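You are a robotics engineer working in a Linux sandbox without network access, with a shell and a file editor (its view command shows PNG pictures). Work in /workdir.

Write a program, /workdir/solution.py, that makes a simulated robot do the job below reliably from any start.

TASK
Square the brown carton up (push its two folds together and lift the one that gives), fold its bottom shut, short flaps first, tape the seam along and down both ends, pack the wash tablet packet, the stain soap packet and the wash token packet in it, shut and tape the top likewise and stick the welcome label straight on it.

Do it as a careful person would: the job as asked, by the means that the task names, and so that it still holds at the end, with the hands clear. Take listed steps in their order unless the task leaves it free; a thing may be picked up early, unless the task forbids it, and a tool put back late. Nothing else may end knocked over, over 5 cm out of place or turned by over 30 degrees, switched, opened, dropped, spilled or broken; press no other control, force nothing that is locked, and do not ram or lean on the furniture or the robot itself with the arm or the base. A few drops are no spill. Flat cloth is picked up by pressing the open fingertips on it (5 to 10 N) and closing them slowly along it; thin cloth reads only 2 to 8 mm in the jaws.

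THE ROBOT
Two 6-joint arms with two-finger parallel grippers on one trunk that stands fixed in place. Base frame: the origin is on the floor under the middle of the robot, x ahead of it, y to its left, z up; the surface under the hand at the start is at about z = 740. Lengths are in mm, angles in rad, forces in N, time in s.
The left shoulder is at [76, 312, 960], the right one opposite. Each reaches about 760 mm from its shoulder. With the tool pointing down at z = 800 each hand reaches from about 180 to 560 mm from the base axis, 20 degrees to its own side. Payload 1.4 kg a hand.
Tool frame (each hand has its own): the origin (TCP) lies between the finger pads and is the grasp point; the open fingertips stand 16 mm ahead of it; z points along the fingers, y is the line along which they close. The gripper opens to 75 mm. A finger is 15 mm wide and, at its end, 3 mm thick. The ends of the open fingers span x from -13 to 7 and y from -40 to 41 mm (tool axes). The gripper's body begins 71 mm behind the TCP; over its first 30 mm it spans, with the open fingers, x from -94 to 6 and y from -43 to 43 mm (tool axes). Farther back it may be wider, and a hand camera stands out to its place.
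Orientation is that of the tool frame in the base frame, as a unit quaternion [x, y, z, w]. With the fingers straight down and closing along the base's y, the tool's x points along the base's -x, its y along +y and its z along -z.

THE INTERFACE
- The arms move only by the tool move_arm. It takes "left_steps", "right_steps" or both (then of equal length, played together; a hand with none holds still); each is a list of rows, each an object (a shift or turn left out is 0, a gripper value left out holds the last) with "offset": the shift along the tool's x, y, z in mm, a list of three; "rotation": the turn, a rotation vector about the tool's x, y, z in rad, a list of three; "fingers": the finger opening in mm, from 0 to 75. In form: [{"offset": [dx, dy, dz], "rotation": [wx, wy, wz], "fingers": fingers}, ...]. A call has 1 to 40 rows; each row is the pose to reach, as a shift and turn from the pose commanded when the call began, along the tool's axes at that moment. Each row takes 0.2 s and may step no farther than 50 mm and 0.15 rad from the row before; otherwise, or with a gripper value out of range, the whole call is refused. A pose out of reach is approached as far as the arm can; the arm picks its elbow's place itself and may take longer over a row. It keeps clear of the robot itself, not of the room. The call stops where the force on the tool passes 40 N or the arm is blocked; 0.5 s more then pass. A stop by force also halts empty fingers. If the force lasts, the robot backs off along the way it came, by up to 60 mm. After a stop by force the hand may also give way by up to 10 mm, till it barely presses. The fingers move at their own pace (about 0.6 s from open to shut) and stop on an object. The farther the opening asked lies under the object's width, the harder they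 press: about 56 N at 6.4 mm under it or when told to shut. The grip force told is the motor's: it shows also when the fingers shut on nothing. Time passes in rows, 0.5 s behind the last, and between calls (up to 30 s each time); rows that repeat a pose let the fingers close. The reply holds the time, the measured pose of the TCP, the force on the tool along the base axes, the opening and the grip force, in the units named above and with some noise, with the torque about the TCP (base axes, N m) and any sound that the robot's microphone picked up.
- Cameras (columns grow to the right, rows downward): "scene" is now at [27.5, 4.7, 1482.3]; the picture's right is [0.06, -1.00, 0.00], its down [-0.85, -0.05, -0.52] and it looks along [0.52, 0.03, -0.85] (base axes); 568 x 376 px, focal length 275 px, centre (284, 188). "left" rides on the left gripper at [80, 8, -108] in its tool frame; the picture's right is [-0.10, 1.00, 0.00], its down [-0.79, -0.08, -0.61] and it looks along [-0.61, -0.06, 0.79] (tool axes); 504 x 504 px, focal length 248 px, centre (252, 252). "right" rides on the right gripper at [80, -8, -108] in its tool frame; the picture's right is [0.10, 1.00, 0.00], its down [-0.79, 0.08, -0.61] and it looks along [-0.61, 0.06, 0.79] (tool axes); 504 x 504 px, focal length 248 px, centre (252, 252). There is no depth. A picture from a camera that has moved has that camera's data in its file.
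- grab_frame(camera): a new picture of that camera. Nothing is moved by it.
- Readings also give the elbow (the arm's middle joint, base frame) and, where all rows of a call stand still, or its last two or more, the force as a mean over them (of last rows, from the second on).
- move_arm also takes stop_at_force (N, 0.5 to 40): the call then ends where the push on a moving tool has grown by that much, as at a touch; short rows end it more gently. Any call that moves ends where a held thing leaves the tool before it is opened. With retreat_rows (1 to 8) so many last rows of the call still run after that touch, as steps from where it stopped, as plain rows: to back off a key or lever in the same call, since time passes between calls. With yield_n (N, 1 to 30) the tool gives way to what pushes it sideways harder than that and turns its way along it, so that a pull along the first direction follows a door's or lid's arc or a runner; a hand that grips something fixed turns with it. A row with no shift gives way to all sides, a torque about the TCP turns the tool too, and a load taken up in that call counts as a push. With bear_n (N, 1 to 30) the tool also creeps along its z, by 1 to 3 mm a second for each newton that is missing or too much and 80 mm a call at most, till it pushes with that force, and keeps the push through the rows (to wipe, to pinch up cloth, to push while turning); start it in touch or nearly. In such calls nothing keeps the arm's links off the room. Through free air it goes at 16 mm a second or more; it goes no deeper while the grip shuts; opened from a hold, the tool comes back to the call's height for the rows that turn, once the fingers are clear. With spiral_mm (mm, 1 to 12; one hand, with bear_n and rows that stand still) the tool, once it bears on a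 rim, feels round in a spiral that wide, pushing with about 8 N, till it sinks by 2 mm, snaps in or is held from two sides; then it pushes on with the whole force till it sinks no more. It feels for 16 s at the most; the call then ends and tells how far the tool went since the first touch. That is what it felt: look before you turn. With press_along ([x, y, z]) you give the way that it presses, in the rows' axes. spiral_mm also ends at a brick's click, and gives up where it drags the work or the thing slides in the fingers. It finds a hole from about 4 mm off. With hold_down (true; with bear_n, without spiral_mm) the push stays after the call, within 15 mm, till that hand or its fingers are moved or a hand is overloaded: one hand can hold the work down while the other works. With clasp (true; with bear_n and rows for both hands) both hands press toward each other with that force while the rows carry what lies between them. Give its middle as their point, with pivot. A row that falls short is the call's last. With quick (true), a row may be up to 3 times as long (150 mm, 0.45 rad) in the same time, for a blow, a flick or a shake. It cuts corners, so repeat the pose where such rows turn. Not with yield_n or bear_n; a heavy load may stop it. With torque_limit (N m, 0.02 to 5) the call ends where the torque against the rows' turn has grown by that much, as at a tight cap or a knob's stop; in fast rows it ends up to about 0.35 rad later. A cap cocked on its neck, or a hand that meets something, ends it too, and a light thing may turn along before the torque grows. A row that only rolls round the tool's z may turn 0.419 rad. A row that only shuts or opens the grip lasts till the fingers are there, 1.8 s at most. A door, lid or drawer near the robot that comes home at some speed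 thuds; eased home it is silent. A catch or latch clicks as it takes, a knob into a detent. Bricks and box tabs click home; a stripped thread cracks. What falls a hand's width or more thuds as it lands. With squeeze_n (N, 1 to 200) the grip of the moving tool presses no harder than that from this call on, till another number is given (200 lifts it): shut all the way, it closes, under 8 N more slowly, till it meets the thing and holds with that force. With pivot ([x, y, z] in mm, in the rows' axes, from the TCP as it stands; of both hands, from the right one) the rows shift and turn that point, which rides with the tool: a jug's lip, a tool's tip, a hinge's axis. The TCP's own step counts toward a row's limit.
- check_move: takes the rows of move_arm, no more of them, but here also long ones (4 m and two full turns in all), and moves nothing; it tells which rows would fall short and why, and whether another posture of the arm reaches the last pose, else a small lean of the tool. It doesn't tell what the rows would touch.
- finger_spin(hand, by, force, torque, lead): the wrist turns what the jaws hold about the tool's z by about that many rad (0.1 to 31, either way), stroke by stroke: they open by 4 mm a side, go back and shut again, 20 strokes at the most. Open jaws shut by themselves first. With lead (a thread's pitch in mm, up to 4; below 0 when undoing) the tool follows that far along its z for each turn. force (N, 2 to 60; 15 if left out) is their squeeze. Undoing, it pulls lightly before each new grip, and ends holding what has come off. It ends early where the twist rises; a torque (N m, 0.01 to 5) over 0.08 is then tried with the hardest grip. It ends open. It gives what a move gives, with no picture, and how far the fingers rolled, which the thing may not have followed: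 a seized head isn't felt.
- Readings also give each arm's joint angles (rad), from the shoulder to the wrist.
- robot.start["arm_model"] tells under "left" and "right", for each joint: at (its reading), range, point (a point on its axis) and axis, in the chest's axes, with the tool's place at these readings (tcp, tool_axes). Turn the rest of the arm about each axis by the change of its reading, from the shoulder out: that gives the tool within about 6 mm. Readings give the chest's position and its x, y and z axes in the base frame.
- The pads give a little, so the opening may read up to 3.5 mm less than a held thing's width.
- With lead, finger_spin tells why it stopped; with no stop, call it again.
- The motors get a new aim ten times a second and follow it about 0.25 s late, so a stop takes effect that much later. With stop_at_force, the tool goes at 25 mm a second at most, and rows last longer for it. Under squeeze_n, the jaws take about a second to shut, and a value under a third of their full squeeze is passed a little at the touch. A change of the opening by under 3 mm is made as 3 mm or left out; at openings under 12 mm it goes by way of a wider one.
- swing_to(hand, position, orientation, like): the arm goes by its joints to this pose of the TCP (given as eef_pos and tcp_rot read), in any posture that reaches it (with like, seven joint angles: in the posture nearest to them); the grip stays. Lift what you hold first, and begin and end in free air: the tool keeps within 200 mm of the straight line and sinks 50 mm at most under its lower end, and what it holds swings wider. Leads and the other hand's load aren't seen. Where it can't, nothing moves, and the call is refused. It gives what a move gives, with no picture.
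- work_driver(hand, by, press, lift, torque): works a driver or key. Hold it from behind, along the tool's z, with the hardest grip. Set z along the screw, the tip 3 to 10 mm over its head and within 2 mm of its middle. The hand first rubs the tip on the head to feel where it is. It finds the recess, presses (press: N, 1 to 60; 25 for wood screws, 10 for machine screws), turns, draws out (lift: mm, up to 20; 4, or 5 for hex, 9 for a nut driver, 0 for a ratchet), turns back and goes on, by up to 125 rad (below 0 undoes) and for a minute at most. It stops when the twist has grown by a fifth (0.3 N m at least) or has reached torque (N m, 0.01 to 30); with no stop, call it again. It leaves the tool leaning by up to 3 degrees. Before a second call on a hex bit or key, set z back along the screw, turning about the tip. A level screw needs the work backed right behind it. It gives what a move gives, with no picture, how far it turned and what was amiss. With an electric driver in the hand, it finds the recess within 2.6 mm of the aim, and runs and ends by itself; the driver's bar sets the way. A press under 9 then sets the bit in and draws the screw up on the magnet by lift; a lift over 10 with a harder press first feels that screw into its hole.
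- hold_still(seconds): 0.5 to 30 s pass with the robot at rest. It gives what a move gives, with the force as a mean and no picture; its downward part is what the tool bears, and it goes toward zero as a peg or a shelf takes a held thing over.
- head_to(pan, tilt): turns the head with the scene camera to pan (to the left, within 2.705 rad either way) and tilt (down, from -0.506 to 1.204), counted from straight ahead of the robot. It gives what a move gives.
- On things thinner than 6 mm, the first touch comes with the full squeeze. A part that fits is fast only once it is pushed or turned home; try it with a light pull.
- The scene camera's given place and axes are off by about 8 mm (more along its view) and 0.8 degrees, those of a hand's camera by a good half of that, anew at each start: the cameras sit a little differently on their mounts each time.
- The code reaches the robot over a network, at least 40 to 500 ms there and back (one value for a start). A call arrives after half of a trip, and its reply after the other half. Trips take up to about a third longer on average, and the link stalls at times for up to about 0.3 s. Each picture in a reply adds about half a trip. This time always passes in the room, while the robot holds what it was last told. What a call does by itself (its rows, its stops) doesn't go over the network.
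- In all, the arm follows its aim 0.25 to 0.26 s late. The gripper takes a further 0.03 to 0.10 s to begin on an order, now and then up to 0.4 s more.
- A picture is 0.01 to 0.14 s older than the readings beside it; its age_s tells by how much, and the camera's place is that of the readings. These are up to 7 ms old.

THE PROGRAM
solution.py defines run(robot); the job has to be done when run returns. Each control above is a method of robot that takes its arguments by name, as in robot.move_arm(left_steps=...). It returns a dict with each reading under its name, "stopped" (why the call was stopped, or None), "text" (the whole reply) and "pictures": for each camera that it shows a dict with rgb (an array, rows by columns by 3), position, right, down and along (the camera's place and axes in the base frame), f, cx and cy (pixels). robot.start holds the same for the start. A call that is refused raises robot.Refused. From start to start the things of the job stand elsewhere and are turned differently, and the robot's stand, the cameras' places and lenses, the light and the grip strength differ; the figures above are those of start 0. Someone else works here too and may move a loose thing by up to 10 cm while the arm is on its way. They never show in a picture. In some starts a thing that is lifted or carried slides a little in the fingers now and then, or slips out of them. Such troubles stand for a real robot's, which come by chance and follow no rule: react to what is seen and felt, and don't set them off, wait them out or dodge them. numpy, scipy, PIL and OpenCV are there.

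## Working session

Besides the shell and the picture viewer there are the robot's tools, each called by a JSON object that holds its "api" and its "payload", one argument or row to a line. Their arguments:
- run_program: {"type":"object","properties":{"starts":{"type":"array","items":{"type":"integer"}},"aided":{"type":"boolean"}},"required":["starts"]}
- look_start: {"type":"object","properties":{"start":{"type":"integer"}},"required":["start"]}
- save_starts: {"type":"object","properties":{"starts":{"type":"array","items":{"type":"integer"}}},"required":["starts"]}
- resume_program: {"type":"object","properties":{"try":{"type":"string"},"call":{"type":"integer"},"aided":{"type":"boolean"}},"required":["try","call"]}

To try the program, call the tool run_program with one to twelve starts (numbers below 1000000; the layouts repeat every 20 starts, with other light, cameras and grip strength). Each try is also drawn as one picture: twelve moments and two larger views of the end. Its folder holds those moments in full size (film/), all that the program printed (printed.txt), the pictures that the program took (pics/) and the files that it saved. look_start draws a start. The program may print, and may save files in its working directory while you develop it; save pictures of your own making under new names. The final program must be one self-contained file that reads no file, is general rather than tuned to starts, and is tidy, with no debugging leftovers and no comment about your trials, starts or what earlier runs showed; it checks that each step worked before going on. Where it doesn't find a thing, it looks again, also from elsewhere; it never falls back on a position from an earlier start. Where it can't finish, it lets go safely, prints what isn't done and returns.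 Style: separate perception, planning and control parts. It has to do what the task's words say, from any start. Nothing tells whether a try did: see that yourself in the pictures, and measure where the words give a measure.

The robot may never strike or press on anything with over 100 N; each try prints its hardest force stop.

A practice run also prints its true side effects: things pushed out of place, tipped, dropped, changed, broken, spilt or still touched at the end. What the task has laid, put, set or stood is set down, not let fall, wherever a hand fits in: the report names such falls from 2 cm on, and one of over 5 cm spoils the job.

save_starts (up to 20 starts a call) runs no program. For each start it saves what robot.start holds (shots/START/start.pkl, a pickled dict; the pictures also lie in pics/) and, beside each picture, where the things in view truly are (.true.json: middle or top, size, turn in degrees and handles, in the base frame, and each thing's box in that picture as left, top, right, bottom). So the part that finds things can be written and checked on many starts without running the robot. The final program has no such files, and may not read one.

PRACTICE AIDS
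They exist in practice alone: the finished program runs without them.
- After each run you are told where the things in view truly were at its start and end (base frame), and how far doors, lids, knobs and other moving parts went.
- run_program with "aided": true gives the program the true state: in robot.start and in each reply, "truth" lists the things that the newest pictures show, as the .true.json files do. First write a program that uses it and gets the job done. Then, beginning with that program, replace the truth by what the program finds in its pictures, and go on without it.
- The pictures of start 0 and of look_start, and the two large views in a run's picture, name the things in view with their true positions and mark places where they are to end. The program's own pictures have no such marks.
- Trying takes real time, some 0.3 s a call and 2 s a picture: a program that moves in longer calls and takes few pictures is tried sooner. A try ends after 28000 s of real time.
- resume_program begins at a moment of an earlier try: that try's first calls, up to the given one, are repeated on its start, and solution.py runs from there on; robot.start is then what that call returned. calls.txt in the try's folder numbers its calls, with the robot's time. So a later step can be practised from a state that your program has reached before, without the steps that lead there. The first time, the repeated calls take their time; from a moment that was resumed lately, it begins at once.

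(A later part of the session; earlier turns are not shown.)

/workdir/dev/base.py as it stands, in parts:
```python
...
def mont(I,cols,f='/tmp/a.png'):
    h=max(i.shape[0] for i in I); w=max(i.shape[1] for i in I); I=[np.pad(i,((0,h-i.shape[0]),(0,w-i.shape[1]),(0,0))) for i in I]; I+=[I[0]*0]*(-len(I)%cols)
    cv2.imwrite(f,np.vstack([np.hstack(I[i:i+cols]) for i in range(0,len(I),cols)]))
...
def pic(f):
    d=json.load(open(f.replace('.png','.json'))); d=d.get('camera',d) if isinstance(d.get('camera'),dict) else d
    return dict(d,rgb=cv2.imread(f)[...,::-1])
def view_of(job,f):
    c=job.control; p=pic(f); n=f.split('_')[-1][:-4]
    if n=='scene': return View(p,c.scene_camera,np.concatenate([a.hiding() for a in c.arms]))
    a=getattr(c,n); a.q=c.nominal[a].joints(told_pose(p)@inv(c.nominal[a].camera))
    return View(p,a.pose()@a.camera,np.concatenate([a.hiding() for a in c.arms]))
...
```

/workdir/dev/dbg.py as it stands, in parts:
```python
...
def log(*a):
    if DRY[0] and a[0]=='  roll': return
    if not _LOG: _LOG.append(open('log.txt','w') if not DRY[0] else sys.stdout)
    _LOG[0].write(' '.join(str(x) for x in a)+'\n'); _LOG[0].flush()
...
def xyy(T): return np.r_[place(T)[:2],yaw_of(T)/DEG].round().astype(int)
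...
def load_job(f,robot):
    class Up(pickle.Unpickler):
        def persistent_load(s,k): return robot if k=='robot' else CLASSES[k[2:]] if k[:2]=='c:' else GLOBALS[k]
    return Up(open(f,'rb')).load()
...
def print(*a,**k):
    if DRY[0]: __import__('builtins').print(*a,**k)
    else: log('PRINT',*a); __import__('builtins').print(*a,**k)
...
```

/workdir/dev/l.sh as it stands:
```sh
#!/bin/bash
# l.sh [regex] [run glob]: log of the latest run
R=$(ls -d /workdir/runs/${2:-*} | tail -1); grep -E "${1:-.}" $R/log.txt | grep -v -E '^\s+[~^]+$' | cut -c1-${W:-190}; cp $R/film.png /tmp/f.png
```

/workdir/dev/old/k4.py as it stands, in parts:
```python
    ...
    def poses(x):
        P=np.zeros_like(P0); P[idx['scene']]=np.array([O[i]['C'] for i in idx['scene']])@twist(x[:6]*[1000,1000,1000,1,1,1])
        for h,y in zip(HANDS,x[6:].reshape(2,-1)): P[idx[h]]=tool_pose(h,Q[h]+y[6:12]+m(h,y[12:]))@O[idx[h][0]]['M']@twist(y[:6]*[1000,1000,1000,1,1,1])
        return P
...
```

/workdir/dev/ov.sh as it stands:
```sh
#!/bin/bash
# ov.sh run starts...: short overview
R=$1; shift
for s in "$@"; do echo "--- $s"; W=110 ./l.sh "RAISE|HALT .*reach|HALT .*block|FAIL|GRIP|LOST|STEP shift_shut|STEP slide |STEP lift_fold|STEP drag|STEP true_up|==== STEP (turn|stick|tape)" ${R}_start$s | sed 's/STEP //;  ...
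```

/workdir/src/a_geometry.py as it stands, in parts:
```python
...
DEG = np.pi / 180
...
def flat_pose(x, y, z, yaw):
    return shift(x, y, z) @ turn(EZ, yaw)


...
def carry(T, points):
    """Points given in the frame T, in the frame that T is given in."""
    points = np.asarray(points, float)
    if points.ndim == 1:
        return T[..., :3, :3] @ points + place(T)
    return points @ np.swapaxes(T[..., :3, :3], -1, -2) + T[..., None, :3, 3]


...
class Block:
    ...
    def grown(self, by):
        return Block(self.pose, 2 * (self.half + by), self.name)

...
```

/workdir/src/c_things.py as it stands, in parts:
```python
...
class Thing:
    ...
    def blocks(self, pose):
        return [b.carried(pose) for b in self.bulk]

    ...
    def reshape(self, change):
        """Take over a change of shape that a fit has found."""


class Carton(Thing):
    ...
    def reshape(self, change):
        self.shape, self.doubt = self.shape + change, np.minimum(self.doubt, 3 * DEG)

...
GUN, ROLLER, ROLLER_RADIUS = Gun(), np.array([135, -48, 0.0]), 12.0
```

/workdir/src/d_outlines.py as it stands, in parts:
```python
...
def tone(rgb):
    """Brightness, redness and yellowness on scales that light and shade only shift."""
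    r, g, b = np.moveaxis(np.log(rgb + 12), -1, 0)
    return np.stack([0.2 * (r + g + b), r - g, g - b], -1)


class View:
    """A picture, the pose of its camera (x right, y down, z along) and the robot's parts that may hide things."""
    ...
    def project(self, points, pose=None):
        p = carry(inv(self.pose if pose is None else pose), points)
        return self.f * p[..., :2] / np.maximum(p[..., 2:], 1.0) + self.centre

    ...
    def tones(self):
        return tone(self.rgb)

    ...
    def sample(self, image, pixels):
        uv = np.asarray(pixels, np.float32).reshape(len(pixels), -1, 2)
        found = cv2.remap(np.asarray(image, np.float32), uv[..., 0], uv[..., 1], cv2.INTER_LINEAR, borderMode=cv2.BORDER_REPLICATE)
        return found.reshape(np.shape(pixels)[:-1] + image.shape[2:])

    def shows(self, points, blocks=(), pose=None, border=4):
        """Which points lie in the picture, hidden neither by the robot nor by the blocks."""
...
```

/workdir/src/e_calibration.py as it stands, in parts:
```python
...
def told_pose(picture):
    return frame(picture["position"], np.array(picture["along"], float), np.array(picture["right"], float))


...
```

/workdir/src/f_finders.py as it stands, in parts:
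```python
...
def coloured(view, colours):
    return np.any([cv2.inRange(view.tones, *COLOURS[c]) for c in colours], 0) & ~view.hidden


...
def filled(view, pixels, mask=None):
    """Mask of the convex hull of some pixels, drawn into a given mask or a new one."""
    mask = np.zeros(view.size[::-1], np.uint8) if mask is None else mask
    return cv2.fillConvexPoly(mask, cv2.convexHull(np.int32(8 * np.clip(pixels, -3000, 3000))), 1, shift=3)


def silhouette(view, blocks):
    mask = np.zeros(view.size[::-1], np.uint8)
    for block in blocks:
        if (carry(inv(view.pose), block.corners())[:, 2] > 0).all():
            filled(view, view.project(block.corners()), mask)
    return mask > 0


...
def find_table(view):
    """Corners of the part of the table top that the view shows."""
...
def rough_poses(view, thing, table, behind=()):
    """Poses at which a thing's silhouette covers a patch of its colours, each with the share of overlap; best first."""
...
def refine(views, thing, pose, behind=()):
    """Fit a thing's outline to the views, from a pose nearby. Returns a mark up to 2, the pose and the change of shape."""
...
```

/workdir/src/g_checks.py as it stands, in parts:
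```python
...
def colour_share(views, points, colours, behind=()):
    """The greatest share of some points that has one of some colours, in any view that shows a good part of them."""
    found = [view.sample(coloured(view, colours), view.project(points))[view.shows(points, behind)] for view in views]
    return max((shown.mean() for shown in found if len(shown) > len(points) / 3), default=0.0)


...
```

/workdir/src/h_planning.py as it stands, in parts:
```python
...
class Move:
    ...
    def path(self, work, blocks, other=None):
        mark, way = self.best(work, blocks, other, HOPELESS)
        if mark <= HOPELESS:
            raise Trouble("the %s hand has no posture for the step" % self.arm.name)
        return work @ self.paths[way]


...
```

```bash
cd /workdir/dev; ./ov.sh 110 41 45 42 44 46; W=170 ./l.sh "SEE|RAISE|CAL|cal" 110_start47 | head -40; ls ../runs/110_start47 ../runs/110_start47/pics | paste -s | cut -c1-700
```

```text
--- 41
slide lift_fold true_up =tape the bottom G -0.4 tilt 89.2 true 88 =turn the carton over shift_shut shift_shut =tape the top G -0.0 tilt 89.9 true 89 =stick the label on slide 
--- 45
slide slide slide slide slide slide lift_fold true_up =tape the bottom G -1.2 tilt 89.0 true 90 =turn the carton over shift_shut shift_shut =tape the top G 23.1 tilt 113.1 true 111 RAISE the tape gun has slid in the fingers check_grip:2710 < lay_strip:2719 < tape_seam:2648 < step:3108 < att G 3.2 tilt 93.4 true 94 =stick the label on slide 
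--- 42
slide lift_fold true_up =tape the bottom G 0.1 tilt 89.9 true 90 =turn the carton over shift_shut =tape the top G 1.1 tilt 91.9 true 91 =stick the label on slide 
--- 44
slide lift_fold true_up =tape the bottom G 0.5 tilt 91.1 true 90 =turn the carton over shift_shut =tape the top G -0.0 tilt 90.5 true 89 =stick the label on slide 
--- 46
slide lift_fold true_up =tape the bottom G -1.2 tilt 89.4 true 89 =turn the carton over shift_shut =tape the top G -0.8 tilt 89.7 true 89 =stick the label on slide 
SEE #48 leaflet 1.82 [661  16   0] err [ 9.1 -6.2 -0.2]
SEE #48 label 1.81 [ 597 -311 -104] err [ 0.8 -1.9 -0.8]
SEE #48 tape gun 0.00 LOST
SEE #48 tape gun 0.00 LOST
SEE #48 tape gun 0.00 LOST
SEE #48 tape gun 0.00 LOST
SEE #48 tape gun 0.00 LOST
SEE #48 tape gun 0.00 LOST
SEE #48 tape gun 0.00 LOST
SEE #48 tape gun 0.00 LOST
SEE #48 tape gun 0.00 LOST
SEE #48 tape gun 0.00 LOST
SEE #48 tape gun 0.00 LOST
SEE #48 tape gun 0.00 LOST
SEE #48 tape gun 0.00 LOST
SEE #48 tape gun 0.00 LOST
SEE #48 tape gun 0.00 LOST
SEE #48 tape gun 0.00 LOST
SEE #48 tape gun 0.00 LOST
SEE #48 tape gun 0.00 LOST
SEE #48 tape gun 0.00 LOST
SEE #48 tape gun 0.00 LOST
SEE #48 tape gun 0.00 LOST
RAISE the tape gun is not to be found survey:2009 < step:3108 < attempt:2865 < run:3113 < <module>:74 < _run_code:88 < _run_module_as_main:203
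SEE #92 leaflet 1.65 [664  14  -1] err [12.1 -7.5 -0.8]
SEE #92 label 1.65 [ 600 -317 -103] err [ 4.3 -8.4  0. ]
SEE #92 tape gun 0.00 LOST
SEE #92 tape gun 0.00 LOST
SEE #92 tape gun 0.00 LOST
SEE #92 tape gun 0.00 LOST
SEE #92 tape gun 0.00 LOST
SEE #92 tape gun 0.00 LOST
SEE #92 tape gun 0.00 LOST
SEE #92 tape gun 0.00 LOST
SEE #92 tape gun 0.00 LOST
SEE #92 tape gun 0.00 LOST
SEE #92 tape gun 0.00 LOST
SEE #92 tape gun 0.00 LOST
SEE #92 tape gun 0.00 LOST
SEE #92 tape gun 0.00 LOST
../runs/110_start47:	calls.txt	film	film.png	log.txt	pics	printed.txt	solution.py		../runs/110_start47/pics:	000_left.json	000_left.png	000_right.json	000_right.png	000_scene.json	000_scene.png	007_scene.json	007_scene.png	009_left.json	009_left.png	012_left.json	012_left.png	014_left.json	014_left.png	016_left.json	016_left.png	019_left.json	019_left.png	021_left.json	021_left.png	023_left.json	023_left.png	026_left.json	026_left.png	028_left.json	028_left.png	030_left.json	030_left.png	034_right.json	034_right.png	037_right.json	037_right.png	039_right.json	039_right.png	042_right.json	042_right.png	044_right.json	044_right.png	046_right.json	046_right.png	049_right.json	049_right.png	051_
```

View /workdir/runs/110_start47/film.png

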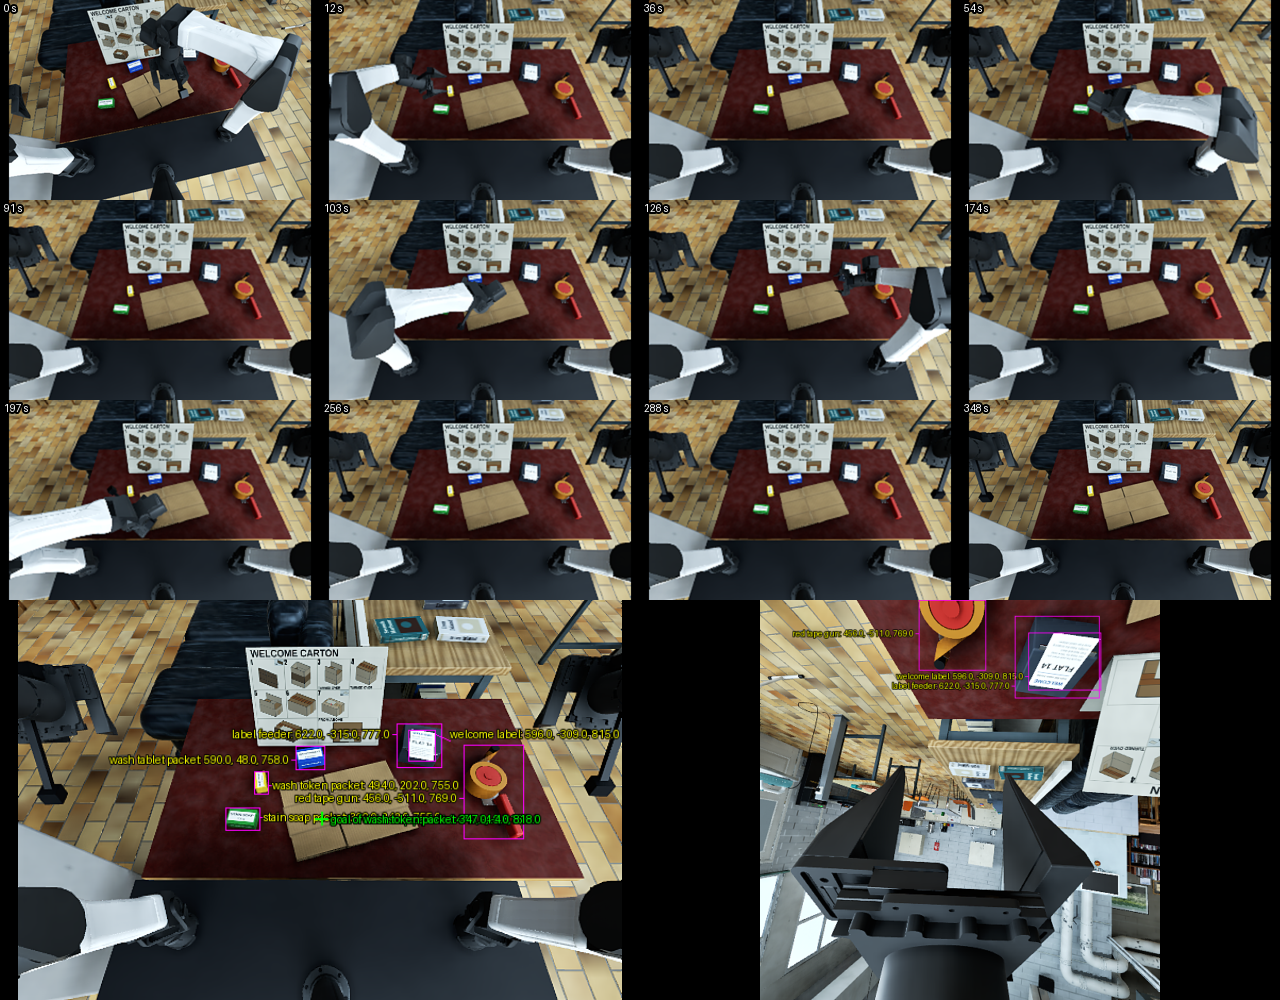

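```bash
cd /workdir/dev; cat ../src/d_outlines.py | sed -n 1,75p; cat > t_g47.py <<'E'
from base import *
d='/workdir/runs/110_start47/pics/'
p=pic(d+'007_scene.png'); v=View(p,told_pose(p),np.zeros((0,4)))
G=flat_pose(456,-511,769,3*DEG)
table=find_table(v)
for s,P in rough_poses(v,GUN,table)[:4]:
    m,Q,_=refine([v],GUN,P); print(round(s,2),xyy(P),round(m,2),xyy(Q),colour_share([v],carry(Q,GUN.handle_top),['red']))
    print(v.sample(v.tones,v.project(carry(Q,GUN.handle_top))).round(2).T)
print('table',np.percentile(v.tones[coloured(v,['table'])],[1,10,50,90,99],axis=0).round(2).T)
E
python3 t_g47.py
```

```text
# ======================================================================================================================
# Perception: fitting outlines to pictures
# ======================================================================================================================


def tone(rgb):
    """Brightness, redness and yellowness on scales that light and shade only shift."""
    r, g, b = np.moveaxis(np.log(rgb + 12), -1, 0)
    return np.stack([0.2 * (r + g + b), r - g, g - b], -1)


class View:
    """A picture, the pose of its camera (x right, y down, z along) and the robot's parts that may hide things."""

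    def __init__(self, picture, pose, hiding):
        self.pose = pose
        self.hiding = hiding[np.linalg.norm(hiding[:, :3] - place(pose), axis=1) > hiding[:, 3] + 25]
        self.f, self.centre = picture["f"], np.array([picture["cx"], picture["cy"]]) - 0.5
        self.raw = np.ascontiguousarray(picture["rgb"], np.uint8)
        self.rgb = cv2.GaussianBlur(self.raw.astype(np.float32), (0, 0), 0.7)
        self.size = np.array(self.rgb.shape[1::-1])

    def put(self, pose):
        """Correct the camera's pose."""
        self.hiding, self.pose = carry_balls(pose @ inv(self.pose), self.hiding), pose

    def project(self, points, pose=None):
        p = carry(inv(self.pose if pose is None else pose), points)
        return self.f * p[..., :2] / np.maximum(p[..., 2:], 1.0) + self.centre

    def rays(self, pixels):
        pixels = np.asarray(pixels, float)
        return np.concatenate([(pixels - self.centre) / self.f, np.ones_like(pixels[..., :1])], -1)

    def on_level(self, pixels, z):
        """Where the rays through pixels meet a level plane."""
        rays = self.rays(pixels) @ self.pose[:3, :3].T
        return place(self.pose) + rays * (z - self.pose[2, 3]) / np.minimum(rays[..., 2:], -1e-3)

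    def tones(self):
        return tone(self.rgb)

    def hidden(self):
        """Mask of the pixels that the robot may cover."""
        mask = np.zeros(self.size[::-1], np.uint8)
        p = carry(inv(self.pose), self.hiding[:, :3])
        for pixel, ball, radius in zip(self.project(self.hiding[:, :3]), p, self.hiding[:, 3]):
            if ball[2] > radius and np.abs(pixel).max() < 2000:
                size = self.f * radius / ball[2] * (np.linalg.norm(ball) / ball[2]) ** 0.5
                cv2.circle(mask, pixel.round().astype(int).tolist(), int(size), 1, -1)
        return mask > 0

    def sample(self, image, pixels):
        uv = np.asarray(pixels, np.float32).reshape(len(pixels), -1, 2)
        found = cv2.remap(np.asarray(image, np.float32), uv[..., 0], uv[..., 1], cv2.INTER_LINEAR, borderMode=cv2.BORDER_REPLICATE)
        return found.reshape(np.shape(pixels)[:-1] + image.shape[2:])

    def shows(self, points, blocks=(), pose=None, border=4):
        """Which points lie in the picture, hidden neither by the robot nor by the blocks."""
        pose = self.pose if pose is None else pose
        uv, eye = self.project(points, pose), place(pose)
        seen = ((uv > border) & (uv < self.size - border)).all(-1) & ((points - eye) @ pose[:3, 2] > 20)
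        reach = np.linalg.norm(points - eye, axis=-1)
        balls = carry(pose @ inv(self.pose), self.hiding[:, :3]) - eye
        depth = unit(points - eye) @ balls.T
        seen &= ~(((balls ** 2).sum(1) - depth ** 2 < self.hiding[:, 3] ** 2) & (depth > 0) & (depth < reach[:, None])).any(1)
        return seen & ~pierced(blocks, eye, points, 1 - 1.0 / reach)


def pierced(blocks, eye, points, until):
    """Which of the rays from the eye toward the points enter a block before the fraction `until` of their way."""
    hit = np.zeros(len(points), bool)
    for block in blocks:
0.29 [ 515 -574   -8] 1.6 [ 513 -574  -16] 0.7933757
[[ 3.1  3.1  3.   3.   2.8  2.7  2.8  2.8  2.8  2.7  2.7  2.7]
 [ 0.7  0.6  0.6  0.7  0.8  0.7  0.6  0.5  0.6  0.6  0.7  0.7]
 [-0.  -0.  -0.  -0.  -0.  -0.  -0.  -0.  -0.  -0.  -0.   0. ]]
0.28 [ 479 -531   15] 1.64 [ 474 -536   12] 0.56396484
[[ 2.8  2.8  2.8  2.8  2.8  2.8  2.7  2.8  2.8  2.8  2.8  2.8]
 [ 0.5  0.5  0.5  0.6  0.6  0.6  0.6  0.6  0.6  0.6  0.6  0.6]
 [-0.  -0.  -0.  -0.  -0.   0.  -0.  -0.  -0.  -0.  -0.  -0. ]]
0.22 [ 527 -574  142] 1.36 [ 541 -561  139] 0.2919108
[[ 2.7  2.7  2.7  2.7  2.7  2.7  2.7  2.7  2.7  2.8  2.8  2.7]
 [ 0.7  0.7  0.7  0.7  0.8  0.8  0.8  0.7  0.7  0.6  0.6  0.6]
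 [ 0.   0.   0.   0.  -0.  -0.  -0.  -0.  -0.  -0.  -0.   0. ]]
0.21 [ 533 -559  165] 1.32 [ 546 -552  158] 0.21875
[[ 2.8  2.8  2.7  2.7  2.7  2.7  2.7  2.6  2.3  1.9  2.3  2.6]
 [ 0.6  0.6  0.6  0.7  0.7  0.7  0.7  0.6  0.6  0.7  0.5  0.4]
 [-0.  -0.  -0.   0.   0.   0.   0.   0.   0.   0.2  0.6  0.9]]
table [[ 2.1  2.2  2.5  2.6  2.7]
 [ 0.6  0.7  0.8  0.9  0.9]
 [-0.1 -0.   0.   0.1  0.1]]
```

```bash
cd /workdir/dev; cat > t_g47.py <<'E'
from base import *
I=[]
for f in ['110_start47/pics/007_scene.png']+[sorted(glob.glob('/workdir/runs/%s/pics/*scene.png'%r))[1][14:] for r in ('106_start27','110_start45','110_start41')]:
    p=pic('/workdir/runs/'+f); v=View(p,told_pose(p),np.zeros((0,4)))
    im=v.raw[...,::-1].copy(); m=im*0; m[coloured(v,['table'])]=(80,80,80); m[coloured(v,['tape'])]=(0,200,255); m[coloured(v,['red'])]=(0,0,255)
    I+=[cv2.resize(x[80:280,330:568],None,fx=1.6,fy=1.6) for x in (im,m)]
mont(I,4)
E
python3 t_g47.py
```

```text
(no output)
```

View /tmp/a.png

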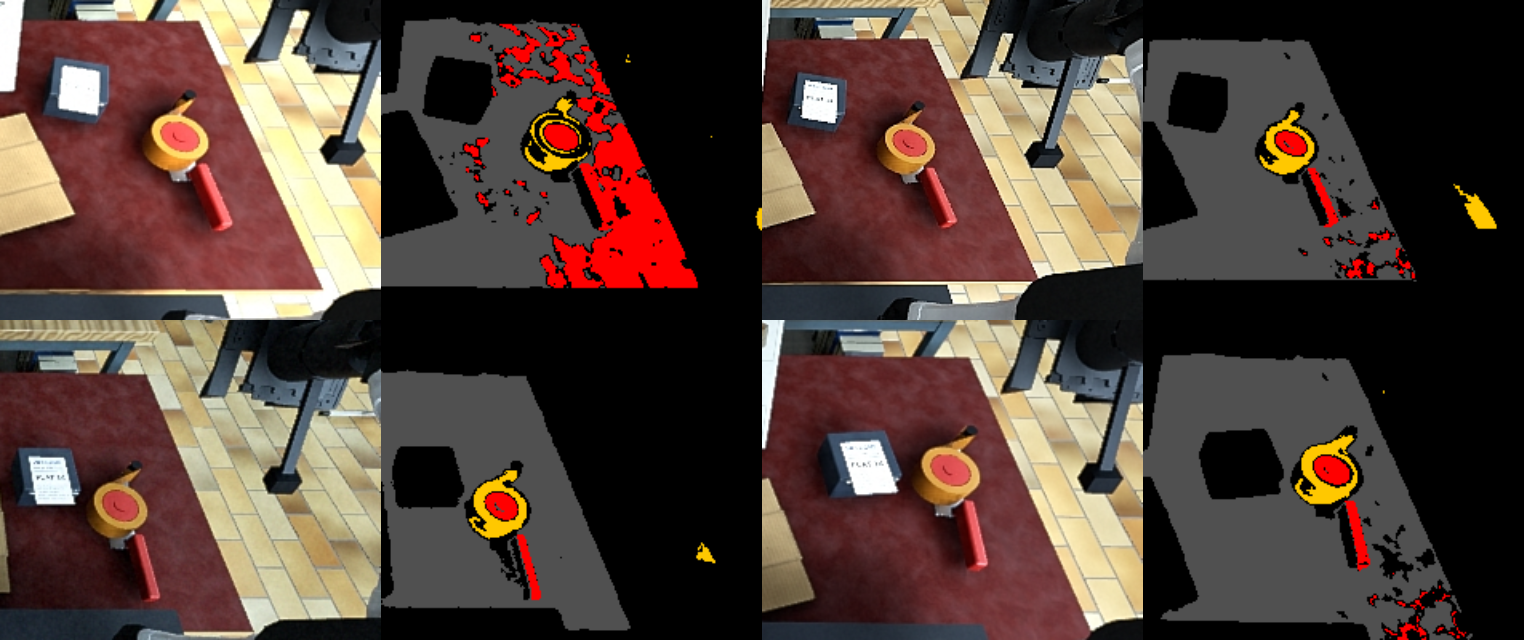

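{"api": "save_starts", "payload": {
  "starts": [1000,1001,1002,1003,1004,1005,1006,1007,1008,1009,1010,1011,1012,1013,1014,1015,1016,1017,1018,1019]
}}

```text
shots/1000: start.pkl, pics/000_scene.true.json, pics/000_right.true.json, pics/000_left.true.json
shots/1001: start.pkl, pics/000_scene.true.json, pics/000_right.true.json, pics/000_left.true.json
shots/1002: start.pkl, pics/000_scene.true.json, pics/000_right.true.json, pics/000_left.true.json
shots/1003: start.pkl, pics/000_scene.true.json, pics/000_right.true.json, pics/000_left.true.json
shots/1004: start.pkl, pics/000_scene.true.json, pics/000_right.true.json, pics/000_left.true.json
shots/1005: start.pkl, pics/000_scene.true.json, pics/000_right.true.json, pics/000_left.true.json
shots/1006: start.pkl, pics/000_scene.true.json, pics/000_right.true.json, pics/000_left.true.json
shots/1007: start.pkl, pics/000_scene.true.json, pics/000_right.true.json, pics/000_left.true.json
shots/1008: start.pkl, pics/000_scene.true.json, pics/000_right.true.json, pics/000_left.true.json
shots/1009: start.pkl, pics/000_scene.true.json, pics/000_right.true.json, pics/000_left.true.json
shots/1010: start.pkl, pics/000_scene.true.json, pics/000_right.true.json, pics/000_left.true.json
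shots/1011: start.pkl, pics/000_scene.true.json, pics/000_right.true.json, pics/000_left.true.json
shots/1012: start.pkl, pics/000_scene.true.json, pics/000_right.true.json, pics/000_left.true.json
shots/1013: start.pkl, pics/000_scene.true.json, pics/000_right.true.json, pics/000_left.true.json
shots/1014: start.pkl, pics/000_scene.true.json, pics/000_right.true.json, pics/000_left.true.json
shots/1015: start.pkl, pics/000_scene.true.json, pics/000_right.true.json, pics/000_left.true.json
shots/1016: start.pkl, pics/000_scene.true.json, pics/000_right.true.json, pics/000_left.true.json
shots/1017: start.pkl, pics/000_scene.true.json, pics/000_right.true.json, pics/000_left.true.json
shots/1018: start.pkl, pics/000_scene.true.json, pics/000_right.true.json, pics/000_left.true.json
shots/1019: start.pkl, pics/000_scene.true.json, pics/000_right.true.json, pics/000_left.true.json
```

```bash
cd /workdir/dev; ls ../shots | paste -s; cat > t_cast.py <<'E'
from base import *
def tab(v):
    t=v.tones; m=(t[...,1]>0.35)&(np.abs(t[...,2])<0.25)&(t[...,0]>1.7)
    return t[m]
done=set()
for d in sorted(glob.glob('/workdir/runs/*_start*'))[::-1]:
    st=int(d.split('start')[1])
    F=sorted(glob.glob(d+'/pics/*.png'),key=lambda s:int(os.path.basename(s).split('_')[0]))
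    S=[f for f in F if 'scene' in f][1:2]; L=[f for f in F if 'left' in f][1:11]; R=[f for f in F if 'right' in f][1:11]
    if st in done or not S or len(R)<10 or int(os.path.basename(R[-1])[:3])>70: continue
    done.add(st); o=[]
    for G in (S,L,R):
        T=[tab(View(p,told_pose(p),np.zeros((0,4)))) for p in map(pic,G)]
        M=np.array([np.median(t,0) for t in T]); A=np.concatenate(T)
        o.append('%.2f %.2f %+.2f p95 %.2f sd %.2f'%(*np.median(A,0),np.percentile(A[:,0],95),M[:,0].std()))
    print(st,' | '.join(o),flush=True)
E
python3 t_cast.py | sort -n
```

```text
0	1	10	1000	1001	1002	1003	1004	1005	1006	1007	1008	1009	1010	1011	1012	1013	1014	1015	1016	1017	1018	1019	11	12	13	14	15	16	17	18	19	2	3	4	5	6	7	8	9
10 2.34 0.72 -0.01 p95 2.55 sd 0.00 | 2.31 0.70 -0.03 p95 2.51 sd 0.03 | 2.36 0.68 -0.02 p95 2.58 sd 0.03
17 2.48 0.69 -0.02 p95 2.66 sd 0.00 | 2.57 0.67 -0.01 p95 2.80 sd 0.04 | 2.41 0.72 +0.02 p95 2.58 sd 0.04
18 2.36 0.73 +0.00 p95 2.55 sd 0.00 | 2.31 0.64 -0.05 p95 2.56 sd 0.07 | 2.45 0.75 +0.00 p95 2.66 sd 0.06
19 2.45 0.69 +0.01 p95 2.71 sd 0.00 | 2.51 0.60 -0.04 p95 2.74 sd 0.07 | 2.57 0.72 +0.03 p95 2.77 sd 0.07
20 2.47 0.68 -0.03 p95 2.69 sd 0.00 | 2.43 0.68 +0.04 p95 2.71 sd 0.07 | 2.54 0.66 -0.01 p95 2.75 sd 0.04
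21 2.37 0.69 -0.05 p95 2.65 sd 0.00 | 2.26 0.70 -0.00 p95 2.51 sd 0.04 | 2.38 0.70 -0.03 p95 2.57 sd 0.04
22 2.30 0.69 -0.01 p95 2.57 sd 0.00 | 2.26 0.65 -0.01 p95 2.52 sd 0.04 | 2.35 0.71 +0.03 p95 2.58 sd 0.04
23 2.25 0.75 -0.03 p95 2.49 sd 0.00 | 2.38 0.65 -0.05 p95 2.59 sd 0.05 | 2.34 0.73 -0.05 p95 2.56 sd 0.03
24 2.31 0.69 -0.05 p95 2.55 sd 0.00 | 2.57 0.70 -0.03 p95 2.77 sd 0.04 | 2.39 0.76 +0.01 p95 2.56 sd 0.04
25 2.34 0.67 -0.04 p95 2.62 sd 0.00 | 2.44 0.68 -0.00 p95 2.70 sd 0.09 | 2.38 0.71 -0.01 p95 2.61 sd 0.07
26 2.44 0.68 -0.00 p95 2.74 sd 0.00 | 2.54 0.60 -0.04 p95 2.77 sd 0.06 | 2.53 0.68 +0.01 p95 2.76 sd 0.04
27 2.40 0.71 +0.01 p95 2.69 sd 0.00 | 2.36 0.72 +0.02 p95 2.66 sd 0.09 | 2.38 0.70 +0.03 p95 2.64 sd 0.06
28 2.40 0.70 -0.01 p95 2.59 sd 0.00 | 2.35 0.75 +0.02 p95 2.59 sd 0.05 | 2.44 0.74 +0.01 p95 2.65 sd 0.05
29 2.38 0.73 -0.03 p95 2.65 sd 0.00 | 2.41 0.71 -0.01 p95 2.67 sd 0.06 | 2.49 0.75 +0.01 p95 2.69 sd 0.05
30 2.43 0.70 -0.03 p95 2.64 sd 0.00 | 2.40 0.69 -0.03 p95 2.63 sd 0.06 | 2.37 0.72 -0.02 p95 2.58 sd 0.03
31 2.32 0.72 -0.01 p95 2.61 sd 0.00 | 2.30 0.71 -0.01 p95 2.62 sd 0.08 | 2.34 0.72 +0.01 p95 2.63 sd 0.07
32 2.28 0.71 -0.01 p95 2.57 sd 0.00 | 2.25 0.62 -0.03 p95 2.59 sd 0.11 | 2.29 0.74 +0.03 p95 2.53 sd 0.06
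33 2.43 0.67 -0.00 p95 2.66 sd 0.00 | 2.43 0.64 -0.02 p95 2.68 sd 0.02 | 2.53 0.69 +0.01 p95 2.73 sd 0.05
34 2.48 0.71 +0.01 p95 2.74 sd 0.00 | 2.41 0.64 -0.04 p95 2.69 sd 0.09 | 2.50 0.71 +0.01 p95 2.71 sd 0.05
35 2.39 0.70 +0.01 p95 2.61 sd 0.00 | 2.43 0.65 -0.01 p95 2.63 sd 0.05 | 2.33 0.70 -0.00 p95 2.56 sd 0.06
36 2.47 0.66 -0.04 p95 2.67 sd 0.00 | 2.51 0.67 -0.00 p95 2.74 sd 0.05 | 2.51 0.72 +0.01 p95 2.74 sd 0.05
37 2.39 0.74 +0.01 p95 2.59 sd 0.00 | 2.38 0.71 -0.00 p95 2.64 sd 0.05 | 2.34 0.70 -0.02 p95 2.54 sd 0.04
38 2.43 0.70 -0.01 p95 2.66 sd 0.00 | 2.54 0.70 +0.00 p95 2.82 sd 0.06 | 2.48 0.70 +0.01 p95 2.71 sd 0.06
39 2.33 0.71 -0.06 p95 2.59 sd 0.00 | 2.36 0.67 -0.02 p95 2.59 sd 0.06 | 2.35 0.69 -0.00 p95 2.57 sd 0.04
40 2.35 0.75 -0.02 p95 2.58 sd 0.00 | 2.15 0.72 -0.04 p95 2.47 sd 0.07 | 2.56 0.71 -0.02 p95 2.77 sd 0.06
41 2.41 0.69 -0.03 p95 2.70 sd 0.00 | 2.31 0.68 -0.02 p95 2.56 sd 0.05 | 2.38 0.70 -0.02 p95 2.58 sd 0.04
42 2.35 0.71 -0.01 p95 2.61 sd 0.00 | 2.45 0.67 -0.02 p95 2.70 sd 0.06 | 2.37 0.68 -0.02 p95 2.60 sd 0.05
43 2.37 0.69 -0.03 p95 2.62 sd 0.00 | 2.42 0.69 -0.02 p95 2.63 sd 0.06 | 2.46 0.69 -0.03 p95 2.69 sd 0.05
44 2.44 0.72 +0.01 p95 2.70 sd 0.00 | 2.49 0.69 +0.01 p95 2.70 sd 0.07 | 2.51 0.72 +0.03 p95 2.73 sd 0.06
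45 2.32 0.66 -0.03 p95 2.62 sd 0.00 | 2.38 0.68 -0.02 p95 2.67 sd 0.09 | 2.45 0.71 -0.00 p95 2.67 sd 0.06
46 2.35 0.70 -0.01 p95 2.63 sd 0.00 | 2.38 0.68 +0.00 p95 2.62 sd 0.04 | 2.34 0.72 +0.00 p95 2.56 sd 0.04
47 2.51 0.72 +0.01 p95 2.79 sd 0.00 | 2.24 0.72 +0.02 p95 2.55 sd 0.10 | 2.21 0.71 +0.00 p95 2.47 sd 0.09
```

```bash
cd /workdir/dev; cat > t_ae.py <<'E'
from base import *
for r in ('110_start45','110_start41'):
    F=sorted(glob.glob('/workdir/runs/%s/pics/*scene.png'%r),key=lambda s:int(os.path.basename(s).split('_')[0]))[1::5]
    print(r,' '.join('%.2f'%np.median(tone(np.float32(pic(f)['rgb'][5:60,480:560]))[...,0]) for f in F))
M=[]
for s in list(range(20))+list(range(1000,1020)):
    o=[]
    for c in ('scene','left','right'):
        t=tone(np.float32(pic(f'/workdir/shots/{s}/pics/000_{c}.png')['rgb'])); m=(t[...,1]>0.35)&(np.abs(t[...,2])<0.25)&(t[...,0]>1.7)
        o.append(np.median(t[m],0) if m.sum()>500 else [np.nan]*3)
    M.append(o)
M=np.array(M); print(np.nanpercentile(M,[0,10,50,90,100],axis=0).round(2).transpose(1,2,0))
E
python3 t_ae.py; sed -n 75,181p ../src/d_outlines.py; grep -n "tones\|tone(\|\.rgb\|\.raw" ../src/*.py | cut -c1-170
```

```text
110_start45 3.09 3.08 3.08 3.08 3.08 3.08 3.08 3.08 3.08 3.08 3.08 3.08 3.08 3.08 3.08 3.08 3.08 3.08 3.08 3.08 3.08
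110_start41 3.04 3.02 3.02 3.02 2.96 3.02 2.92 3.02 3.02 3.02 3.02 3.02 2.99 3.02 3.01 3.02 3.02
[[[ 2.1  2.2  2.2  2.4  2.4]
  [ 0.6  0.7  0.7  0.7  0.8]
  [-0.1 -0.1 -0.   0.   0. ]]

 [[ 2.2  2.2  2.3  2.4  2.5]
  [ 0.6  0.7  0.7  0.8  0.8]
  [-0.1 -0.  -0.   0.   0.1]]

 [[ 1.9  2.2  2.4  2.4  2.5]
  [ 0.6  0.6  0.7  0.7  0.8]
  [-0.1 -0.1 -0.   0.   0. ]]]
    for block in blocks:
        start, way = carry(inv(block.pose), eye), (points - eye) @ block.pose[:3, :3] + 1e-9
        half = np.maximum(block.half - 0.1, 0.05)
        a, b = (-half - start) / way, (half - start) / way
        enter, leave = np.minimum(a, b).max(1), np.maximum(a, b).min(1)
        hit |= (enter < leave) & (enter < until) & (leave > 0)
    return hit


def rim_points(block, eye, spacing):
    """Points on the edges that outline a block as seen from the eye, and the ways of those edges, in its own frame."""
    eye, points, ways = carry(inv(block.pose), eye), [], []
    for a in range(3):
        b, c = (a + 1) % 3, (a + 2) % 3
        count = int(2 * block.half[a] / spacing)
        for s, t in itertools.product((-1, 1), repeat=2):
            if count and (s * eye[b] > block.half[b]) != (t * eye[c] > block.half[c]):
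                p = np.zeros((count, 3))
                p[:, a] = (np.arange(count) + 0.5 - count / 2) * 2 * block.half[a] / count
                p[:, b], p[:, c] = s * block.half[b], t * block.half[c]
                points.append(p)
                ways.append(np.tile(np.eye(3)[a], (count, 1)))
    return (np.concatenate(points), np.concatenate(ways)) if points else (np.zeros((0, 3)),) * 2


class Outline:
    """Sample points on the visible edges of blocks in one view, and how edge-like the picture is across each."""

    def __init__(self, view, pose, blocks, behind, reach, spacing=6.0):
        self.view, eye = view, place(pose)
        rims = [rim_points(b, eye, max(4.0, spacing * np.linalg.norm(place(b.pose) - eye) / view.f)) for b in blocks]
        self.owner = np.concatenate([np.full(len(p), i) for i, (p, _) in enumerate(rims)])
        local, ways = (np.concatenate(part) for part in zip(*rims))
        self.local = local / np.array([b.half for b in blocks])[self.owner]
        poses = np.array([b.pose for b in blocks])[self.owner]
        points, ways = self.points(blocks), np.einsum("nij,nj->ni", poses[:, :3, :3], ways)
        out = unit(np.cross(points - eye, ways))
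        out *= np.sign(np.sum(out * (points - place(poses)), 1))[:, None]
        keep = view.shows(points, list(blocks) + list(behind) + ROBOT_BLOCKS[:1], pose)
        self.owner, self.local, points, ways, out = (a[keep] for a in (self.owner, self.local, points, ways, out))
        self.pixels = view.project(points, pose)
        along = unit(view.project(points + ways, pose) - self.pixels + 1e-9)
        self.normals = along[:, ::-1] * [1, -1]
        self.normals *= np.sign(np.sum(self.normals * (view.project(points + out, pose) - self.pixels), 1))[:, None]
        self.free = ~pierced(blocks, eye, points + 5 * out, 1.6)
        self.at = self.likely = np.zeros((0, 2 * reach + 1))
        if keep.any():
            steps = np.arange(-reach - 2, reach + 3)[:, None] * self.normals[:, None]
            rgb = np.mean([view.sample(view.rgb, (self.pixels + k * along)[:, None] + steps) for k in (-1.5, 0, 1.5)], 0)
            slope = np.linalg.norm(rgb[:, 2:] - rgb[:, :-2], axis=-1)
            before, here, after = slope[:, :-2], slope[:, 1:-1], slope[:, 2:]
            peak = (here >= before) & (here > after) & (here > 4)
            self.at = np.arange(-reach, reach + 1) + peak * (after - before) / (2 * np.maximum(2 * here - before - after, 1e-6))
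            inner, outer = tone(rgb[:, :-4]), tone(rgb[:, 4:])
            contrast = np.sum((inner - outer) ** 2, -1)
            self.likely = peak * contrast / (contrast + 0.2 ** 2)

    def points(self, blocks):
        poses, halves = np.array([b.pose for b in blocks])[self.owner], np.array([b.half for b in blocks])[self.owner]
        return np.einsum("nij,nj->ni", poses[:, :3, :3], self.local * halves) + place(poses)

    def offsets(self, blocks, pose):
        """How far the samples move across their edges when blocks and camera take other poses."""
        return np.sum((self.view.project(self.points(blocks), pose) - self.pixels) * self.normals, 1)


def fit_outline(views, model, spread, start=None, behind=(), rounds=4, tries=400):
    """Find the numbers x for which the edges of model(x) = (blocks, camera poses) lie on edges in the views.

    x is expected within `spread` of zero. Returns x, its information matrix and the share of the outline that was found.
    """
    spread = np.asarray(spread, float)
    x = np.zeros(len(spread)) if start is None else start / spread
    rng = np.random.default_rng(0)
    for n in range(rounds):
        searching = n == 0 and tries > 0
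        reach = 40 if searching else 12 if n == 1 else 6
        blocks, poses = model(x * spread)
        outlines = [Outline(v, T, blocks, behind, reach) for v, T in zip(views, poses)]
        likely, at = np.concatenate([o.likely for o in outlines]), np.concatenate([o.at for o in outlines])
        if len(at) < 8:
            return x * spread, np.diag(spread ** -2), 0.0
        weight = np.where(np.concatenate([o.free for o in outlines]), 1.0, 0.35)
        J = []
        for dx in 0.01 * np.eye(len(x)):
            blocks, poses = model((x + dx) * spread)
            J.append(100 * np.concatenate([o.offsets(blocks, T) for o, T in zip(outlines, poses)]))
        J = np.array(J).T
        best = np.argsort(-likely, 1)[:, :7 if searching else 3]
        likely, at = np.take_along_axis(likely, best, 1), np.take_along_axis(at, best, 1)
        steps = np.r_[np.zeros((1, len(x))), rng.normal(size=(tries if searching else 0, len(x))) - x]
        for blur in (6, 4, 3, 2, 1.5, 1) if searching else (3, 2, 1.2, 0.8, 0.8)[max(0, n - 1):]:
            for _ in range(3):
                miss = at - (steps @ J.T)[..., None]
                match = likely * np.exp(-0.5 * (miss / blur) ** 2)
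                share = match / (match.sum(-1, keepdims=True) + 0.15) * weight[:, None] / (4 * blur ** 2)
                H = (J.T * share.sum(-1)[:, None, :]) @ J + np.eye(len(x))
                pull = (share * miss).sum(-1) @ J - (x + steps)
                steps = steps + np.linalg.solve(H, pull[..., None])[..., 0]
            score = match.max(-1) @ weight - ((x + steps) ** 2).sum(1)
            order = np.argsort(-score)[:max(1, len(steps) // 3)]
            steps, H, match = steps[order], H[order], match[order]
        x = x + steps[0]
    found = np.sum((match[0].max(-1) > 0.15) & (weight == 1)) / max(8, np.sum(weight == 1))
    return x * spread, H[0] / np.outer(spread, spread), found


../src/d_outlines.py:6:def tone(rgb):
../src/d_outlines.py:19:        self.raw = np.ascontiguousarray(picture["rgb"], np.uint8)
../src/d_outlines.py:20:        self.rgb = cv2.GaussianBlur(self.raw.astype(np.float32), (0, 0), 0.7)
../src/d_outlines.py:21:        self.size = np.array(self.rgb.shape[1::-1])
../src/d_outlines.py:41:    def tones(self):
../src/d_outlines.py:42:        return tone(self.rgb)
../src/d_outlines.py:123:            rgb = np.mean([view.sample(view.rgb, (self.pixels + k * along)[:, None] + steps) for k in (-1.5, 0, 1.5)], 0)
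../src/d_outlines.py:128:            inner, outer = tone(rgb[:, :-4]), tone(rgb[:, 4:])
../src/e_calibration.py:22:    grey = cv2.cvtColor(view.raw, cv2.COLOR_RGB2GRAY)
../src/f_finders.py:15:    return np.any([cv2.inRange(view.tones, *COLOURS[c]) for c in colours], 0) & ~view.hidden
../src/f_finders.py:190:        tones = tone(view.sample(view.rgb, view.project(points)))[:, 0].reshape(-1, 6)
../src/f_finders.py:191:        return (np.median(tones, 0) - tones.min(0)) @ view.shows(points, ROBOT_BLOCKS).reshape(-1, 6).all(0)
../src/g_checks.py:49:        return np.median(view.sample(view.tones, view.project(points))[:, 0])
```

```bash
cd /workdir/dev; cat > t_rg.py <<'E'
from base import *
import re
done=set()
def exc(vs):
    t=np.concatenate([tone(v.rgb).reshape(-1,3) for v in vs]); return np.median(t[(t[:,1]>0.35)&(np.abs(t[:,2])<0.25)&(t[:,0]>1.7),0])-2.39
for d in sorted(glob.glob('/workdir/runs/*_start*'))[::-1]:
    st=int(d.split('start')[1]); ck=glob.glob(d+'/ck_1-find*')
    if st in done or not ck or st<17: continue
    done.add(st); job=load_job(ck[0],None)[0]
    F=sorted(glob.glob(d+'/pics/*.png'),key=lambda s:int(os.path.basename(s).split('_')[0]))
    S=[f for f in F if 'scene' in f][1:2]; R=[f for f in F if 'right' in f][1:11]; o=[]
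    for G in (S,R):
        V=[view_of(job,f) for f in G]; e=exc(V); H=[];T=[]
        for v in V:
            s=0.6*np.log(np.maximum(v.rgb[...,0]-v.rgb[...,1],0)+12)-e
            P=carry(job.scene.poses[GUN],GUN.handle_top); H+=list(v.sample(s,v.project(P))[v.shows(P)])
            t=v.tones; m=(t[...,1]>0.35)&(np.abs(t[...,2])<0.2)&(t[...,0]>1.7)&~(cv2.dilate(np.uint8(silhouette(v,[b.grown(25) for b in job.scene.blocks(['table'])[:-6] if b.half.max()<250])),np.ones((3,3)))>0)
            m&=filled(v,v.project(np.c_[job.scene.table,np.full(len(job.scene.table),740)]))>0 if G is S else True
            T.append(s[m])
        T=np.concatenate(T); o.append('e%+.2f handle %s table %s'%(e,' '.join('%.2f'%x for x in np.percentile(H or [0],[10,50])),' '.join('%.2f'%x for x in np.percentile(T,[1,50,99,99.9]))))
    print(st,' | '.join(o),flush=True)
E
python3 t_rg.py | sort -n
```

```text
17 e+0.09 handle 2.83 2.85 table 2.24 2.40 2.48 2.49 | e+0.02 handle 2.66 2.69 table 2.27 2.45 2.55 2.58
18 e-0.03 handle 3.02 3.02 table 2.23 2.46 2.56 2.58 | e+0.06 handle 2.83 2.84 table 2.20 2.45 2.59 2.62
19 e+0.06 handle 2.92 2.94 table 2.08 2.41 2.54 2.56 | e+0.18 handle 0.00 0.00 table 2.02 2.43 2.56 2.59
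20 e+0.08 handle 2.87 2.88 table 2.12 2.40 2.50 2.53 | e+0.15 handle 2.11 2.14 table 2.07 2.37 2.50 2.53
21 e-0.02 handle 2.94 2.94 table 2.11 2.42 2.55 2.57 | e-0.01 handle 2.52 2.52 table 2.07 2.42 2.57 2.61
22 e-0.09 handle 3.07 3.08 table 2.15 2.45 2.56 2.58 | e-0.04 handle 2.90 2.90 table 2.07 2.45 2.62 2.65
23 e-0.14 handle 3.04 3.04 table 2.19 2.49 2.60 2.62 | e-0.05 handle 2.59 2.74 table 2.22 2.47 2.60 2.64
24 e-0.08 handle 2.93 2.94 table 2.11 2.43 2.53 2.55 | e+0.00 handle 0.00 0.00 table 2.09 2.48 2.58 2.60
25 e-0.05 handle 2.91 2.94 table 2.15 2.42 2.55 2.56 | e-0.01 handle 2.51 2.52 table 2.06 2.40 2.59 2.63
26 e+0.05 handle 2.91 2.92 table 2.02 2.41 2.54 2.57 | e+0.14 handle 1.93 1.97 table 1.94 2.41 2.55 2.58
27 e+0.01 handle 2.97 2.98 table 2.13 2.43 2.60 2.62 | e-0.01 handle 2.51 2.53 table 2.16 2.35 2.59 2.64
28 e+0.01 handle 2.95 2.96 table 2.26 2.42 2.49 2.51 | e+0.05 handle 0.00 0.00 table 2.29 2.47 2.58 2.61
29 e-0.01 handle 2.99 3.00 table 2.19 2.44 2.58 2.60 | e+0.10 handle 2.24 2.25 table 2.16 2.46 2.56 2.59
30 e+0.04 handle 2.90 2.92 table 2.23 2.42 2.50 2.52 | e-0.02 handle 2.54 2.54 table 2.25 2.43 2.55 2.58
31 e-0.07 handle 2.97 3.00 table 2.17 2.46 2.61 2.62 | e-0.05 handle 2.50 2.57 table 2.19 2.39 2.64 2.67
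32 e-0.11 handle 3.07 3.08 table 2.15 2.47 2.60 2.62 | e-0.10 handle 2.66 2.68 table 2.14 2.47 2.62 2.65
33 e+0.04 handle 2.86 2.87 table 2.15 2.39 2.51 2.53 | e+0.14 handle 2.10 2.13 table 2.10 2.38 2.52 2.54
34 e+0.09 handle 2.87 2.89 table 2.12 2.42 2.56 2.57 | e+0.11 handle 2.10 2.12 table 2.09 2.43 2.55 2.58
35 e-0.00 handle 2.93 2.94 table 2.18 2.43 2.53 2.55 | e-0.06 handle 2.47 2.49 table 2.16 2.43 2.59 2.62
36 e+0.08 handle 2.85 2.86 table 2.12 2.38 2.48 2.51 | e+0.12 handle 1.87 1.94 table 2.16 2.43 2.57 2.59
37 e-0.00 handle 3.06 3.07 table 2.29 2.46 2.56 2.57 | e-0.05 handle 2.81 2.96 table 2.27 2.44 2.57 2.61
38 e+0.04 handle 2.95 2.96 table 2.21 2.42 2.53 2.55 | e+0.09 handle 2.76 2.78 table 2.19 2.41 2.53 2.56
39 e-0.06 handle 3.00 3.01 table 2.13 2.45 2.56 2.58 | e-0.04 handle 2.48 2.48 table 2.14 2.45 2.58 2.60
40 e-0.04 handle 3.02 3.02 table 2.23 2.47 2.57 2.58 | e+0.17 handle 0.00 0.00 table 2.10 2.42 2.54 2.56
41 e+0.02 handle 2.96 2.98 table 2.07 2.41 2.56 2.58 | e-0.01 handle 2.35 2.40 table 2.06 2.42 2.55 2.59
42 e-0.04 handle 3.02 3.03 table 2.15 2.46 2.57 2.58 | e-0.02 handle 2.84 2.84 table 2.07 2.43 2.57 2.60
43 e-0.02 handle 2.97 2.97 table 2.15 2.42 2.54 2.55 | e+0.07 handle 2.38 2.56 table 2.15 2.42 2.56 2.60
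44 e+0.05 handle 2.91 2.92 table 2.04 2.43 2.54 2.56 | e+0.12 handle 2.15 2.16 table 2.04 2.42 2.57 2.60
45 e-0.07 handle 2.97 2.99 table 2.13 2.43 2.56 2.58 | e+0.06 handle 2.28 2.30 table 2.04 2.40 2.57 2.61
46 e-0.04 handle 3.00 3.01 table 2.01 2.45 2.57 2.59 | e-0.05 handle 2.53 2.55 table 2.03 2.47 2.60 2.63
```

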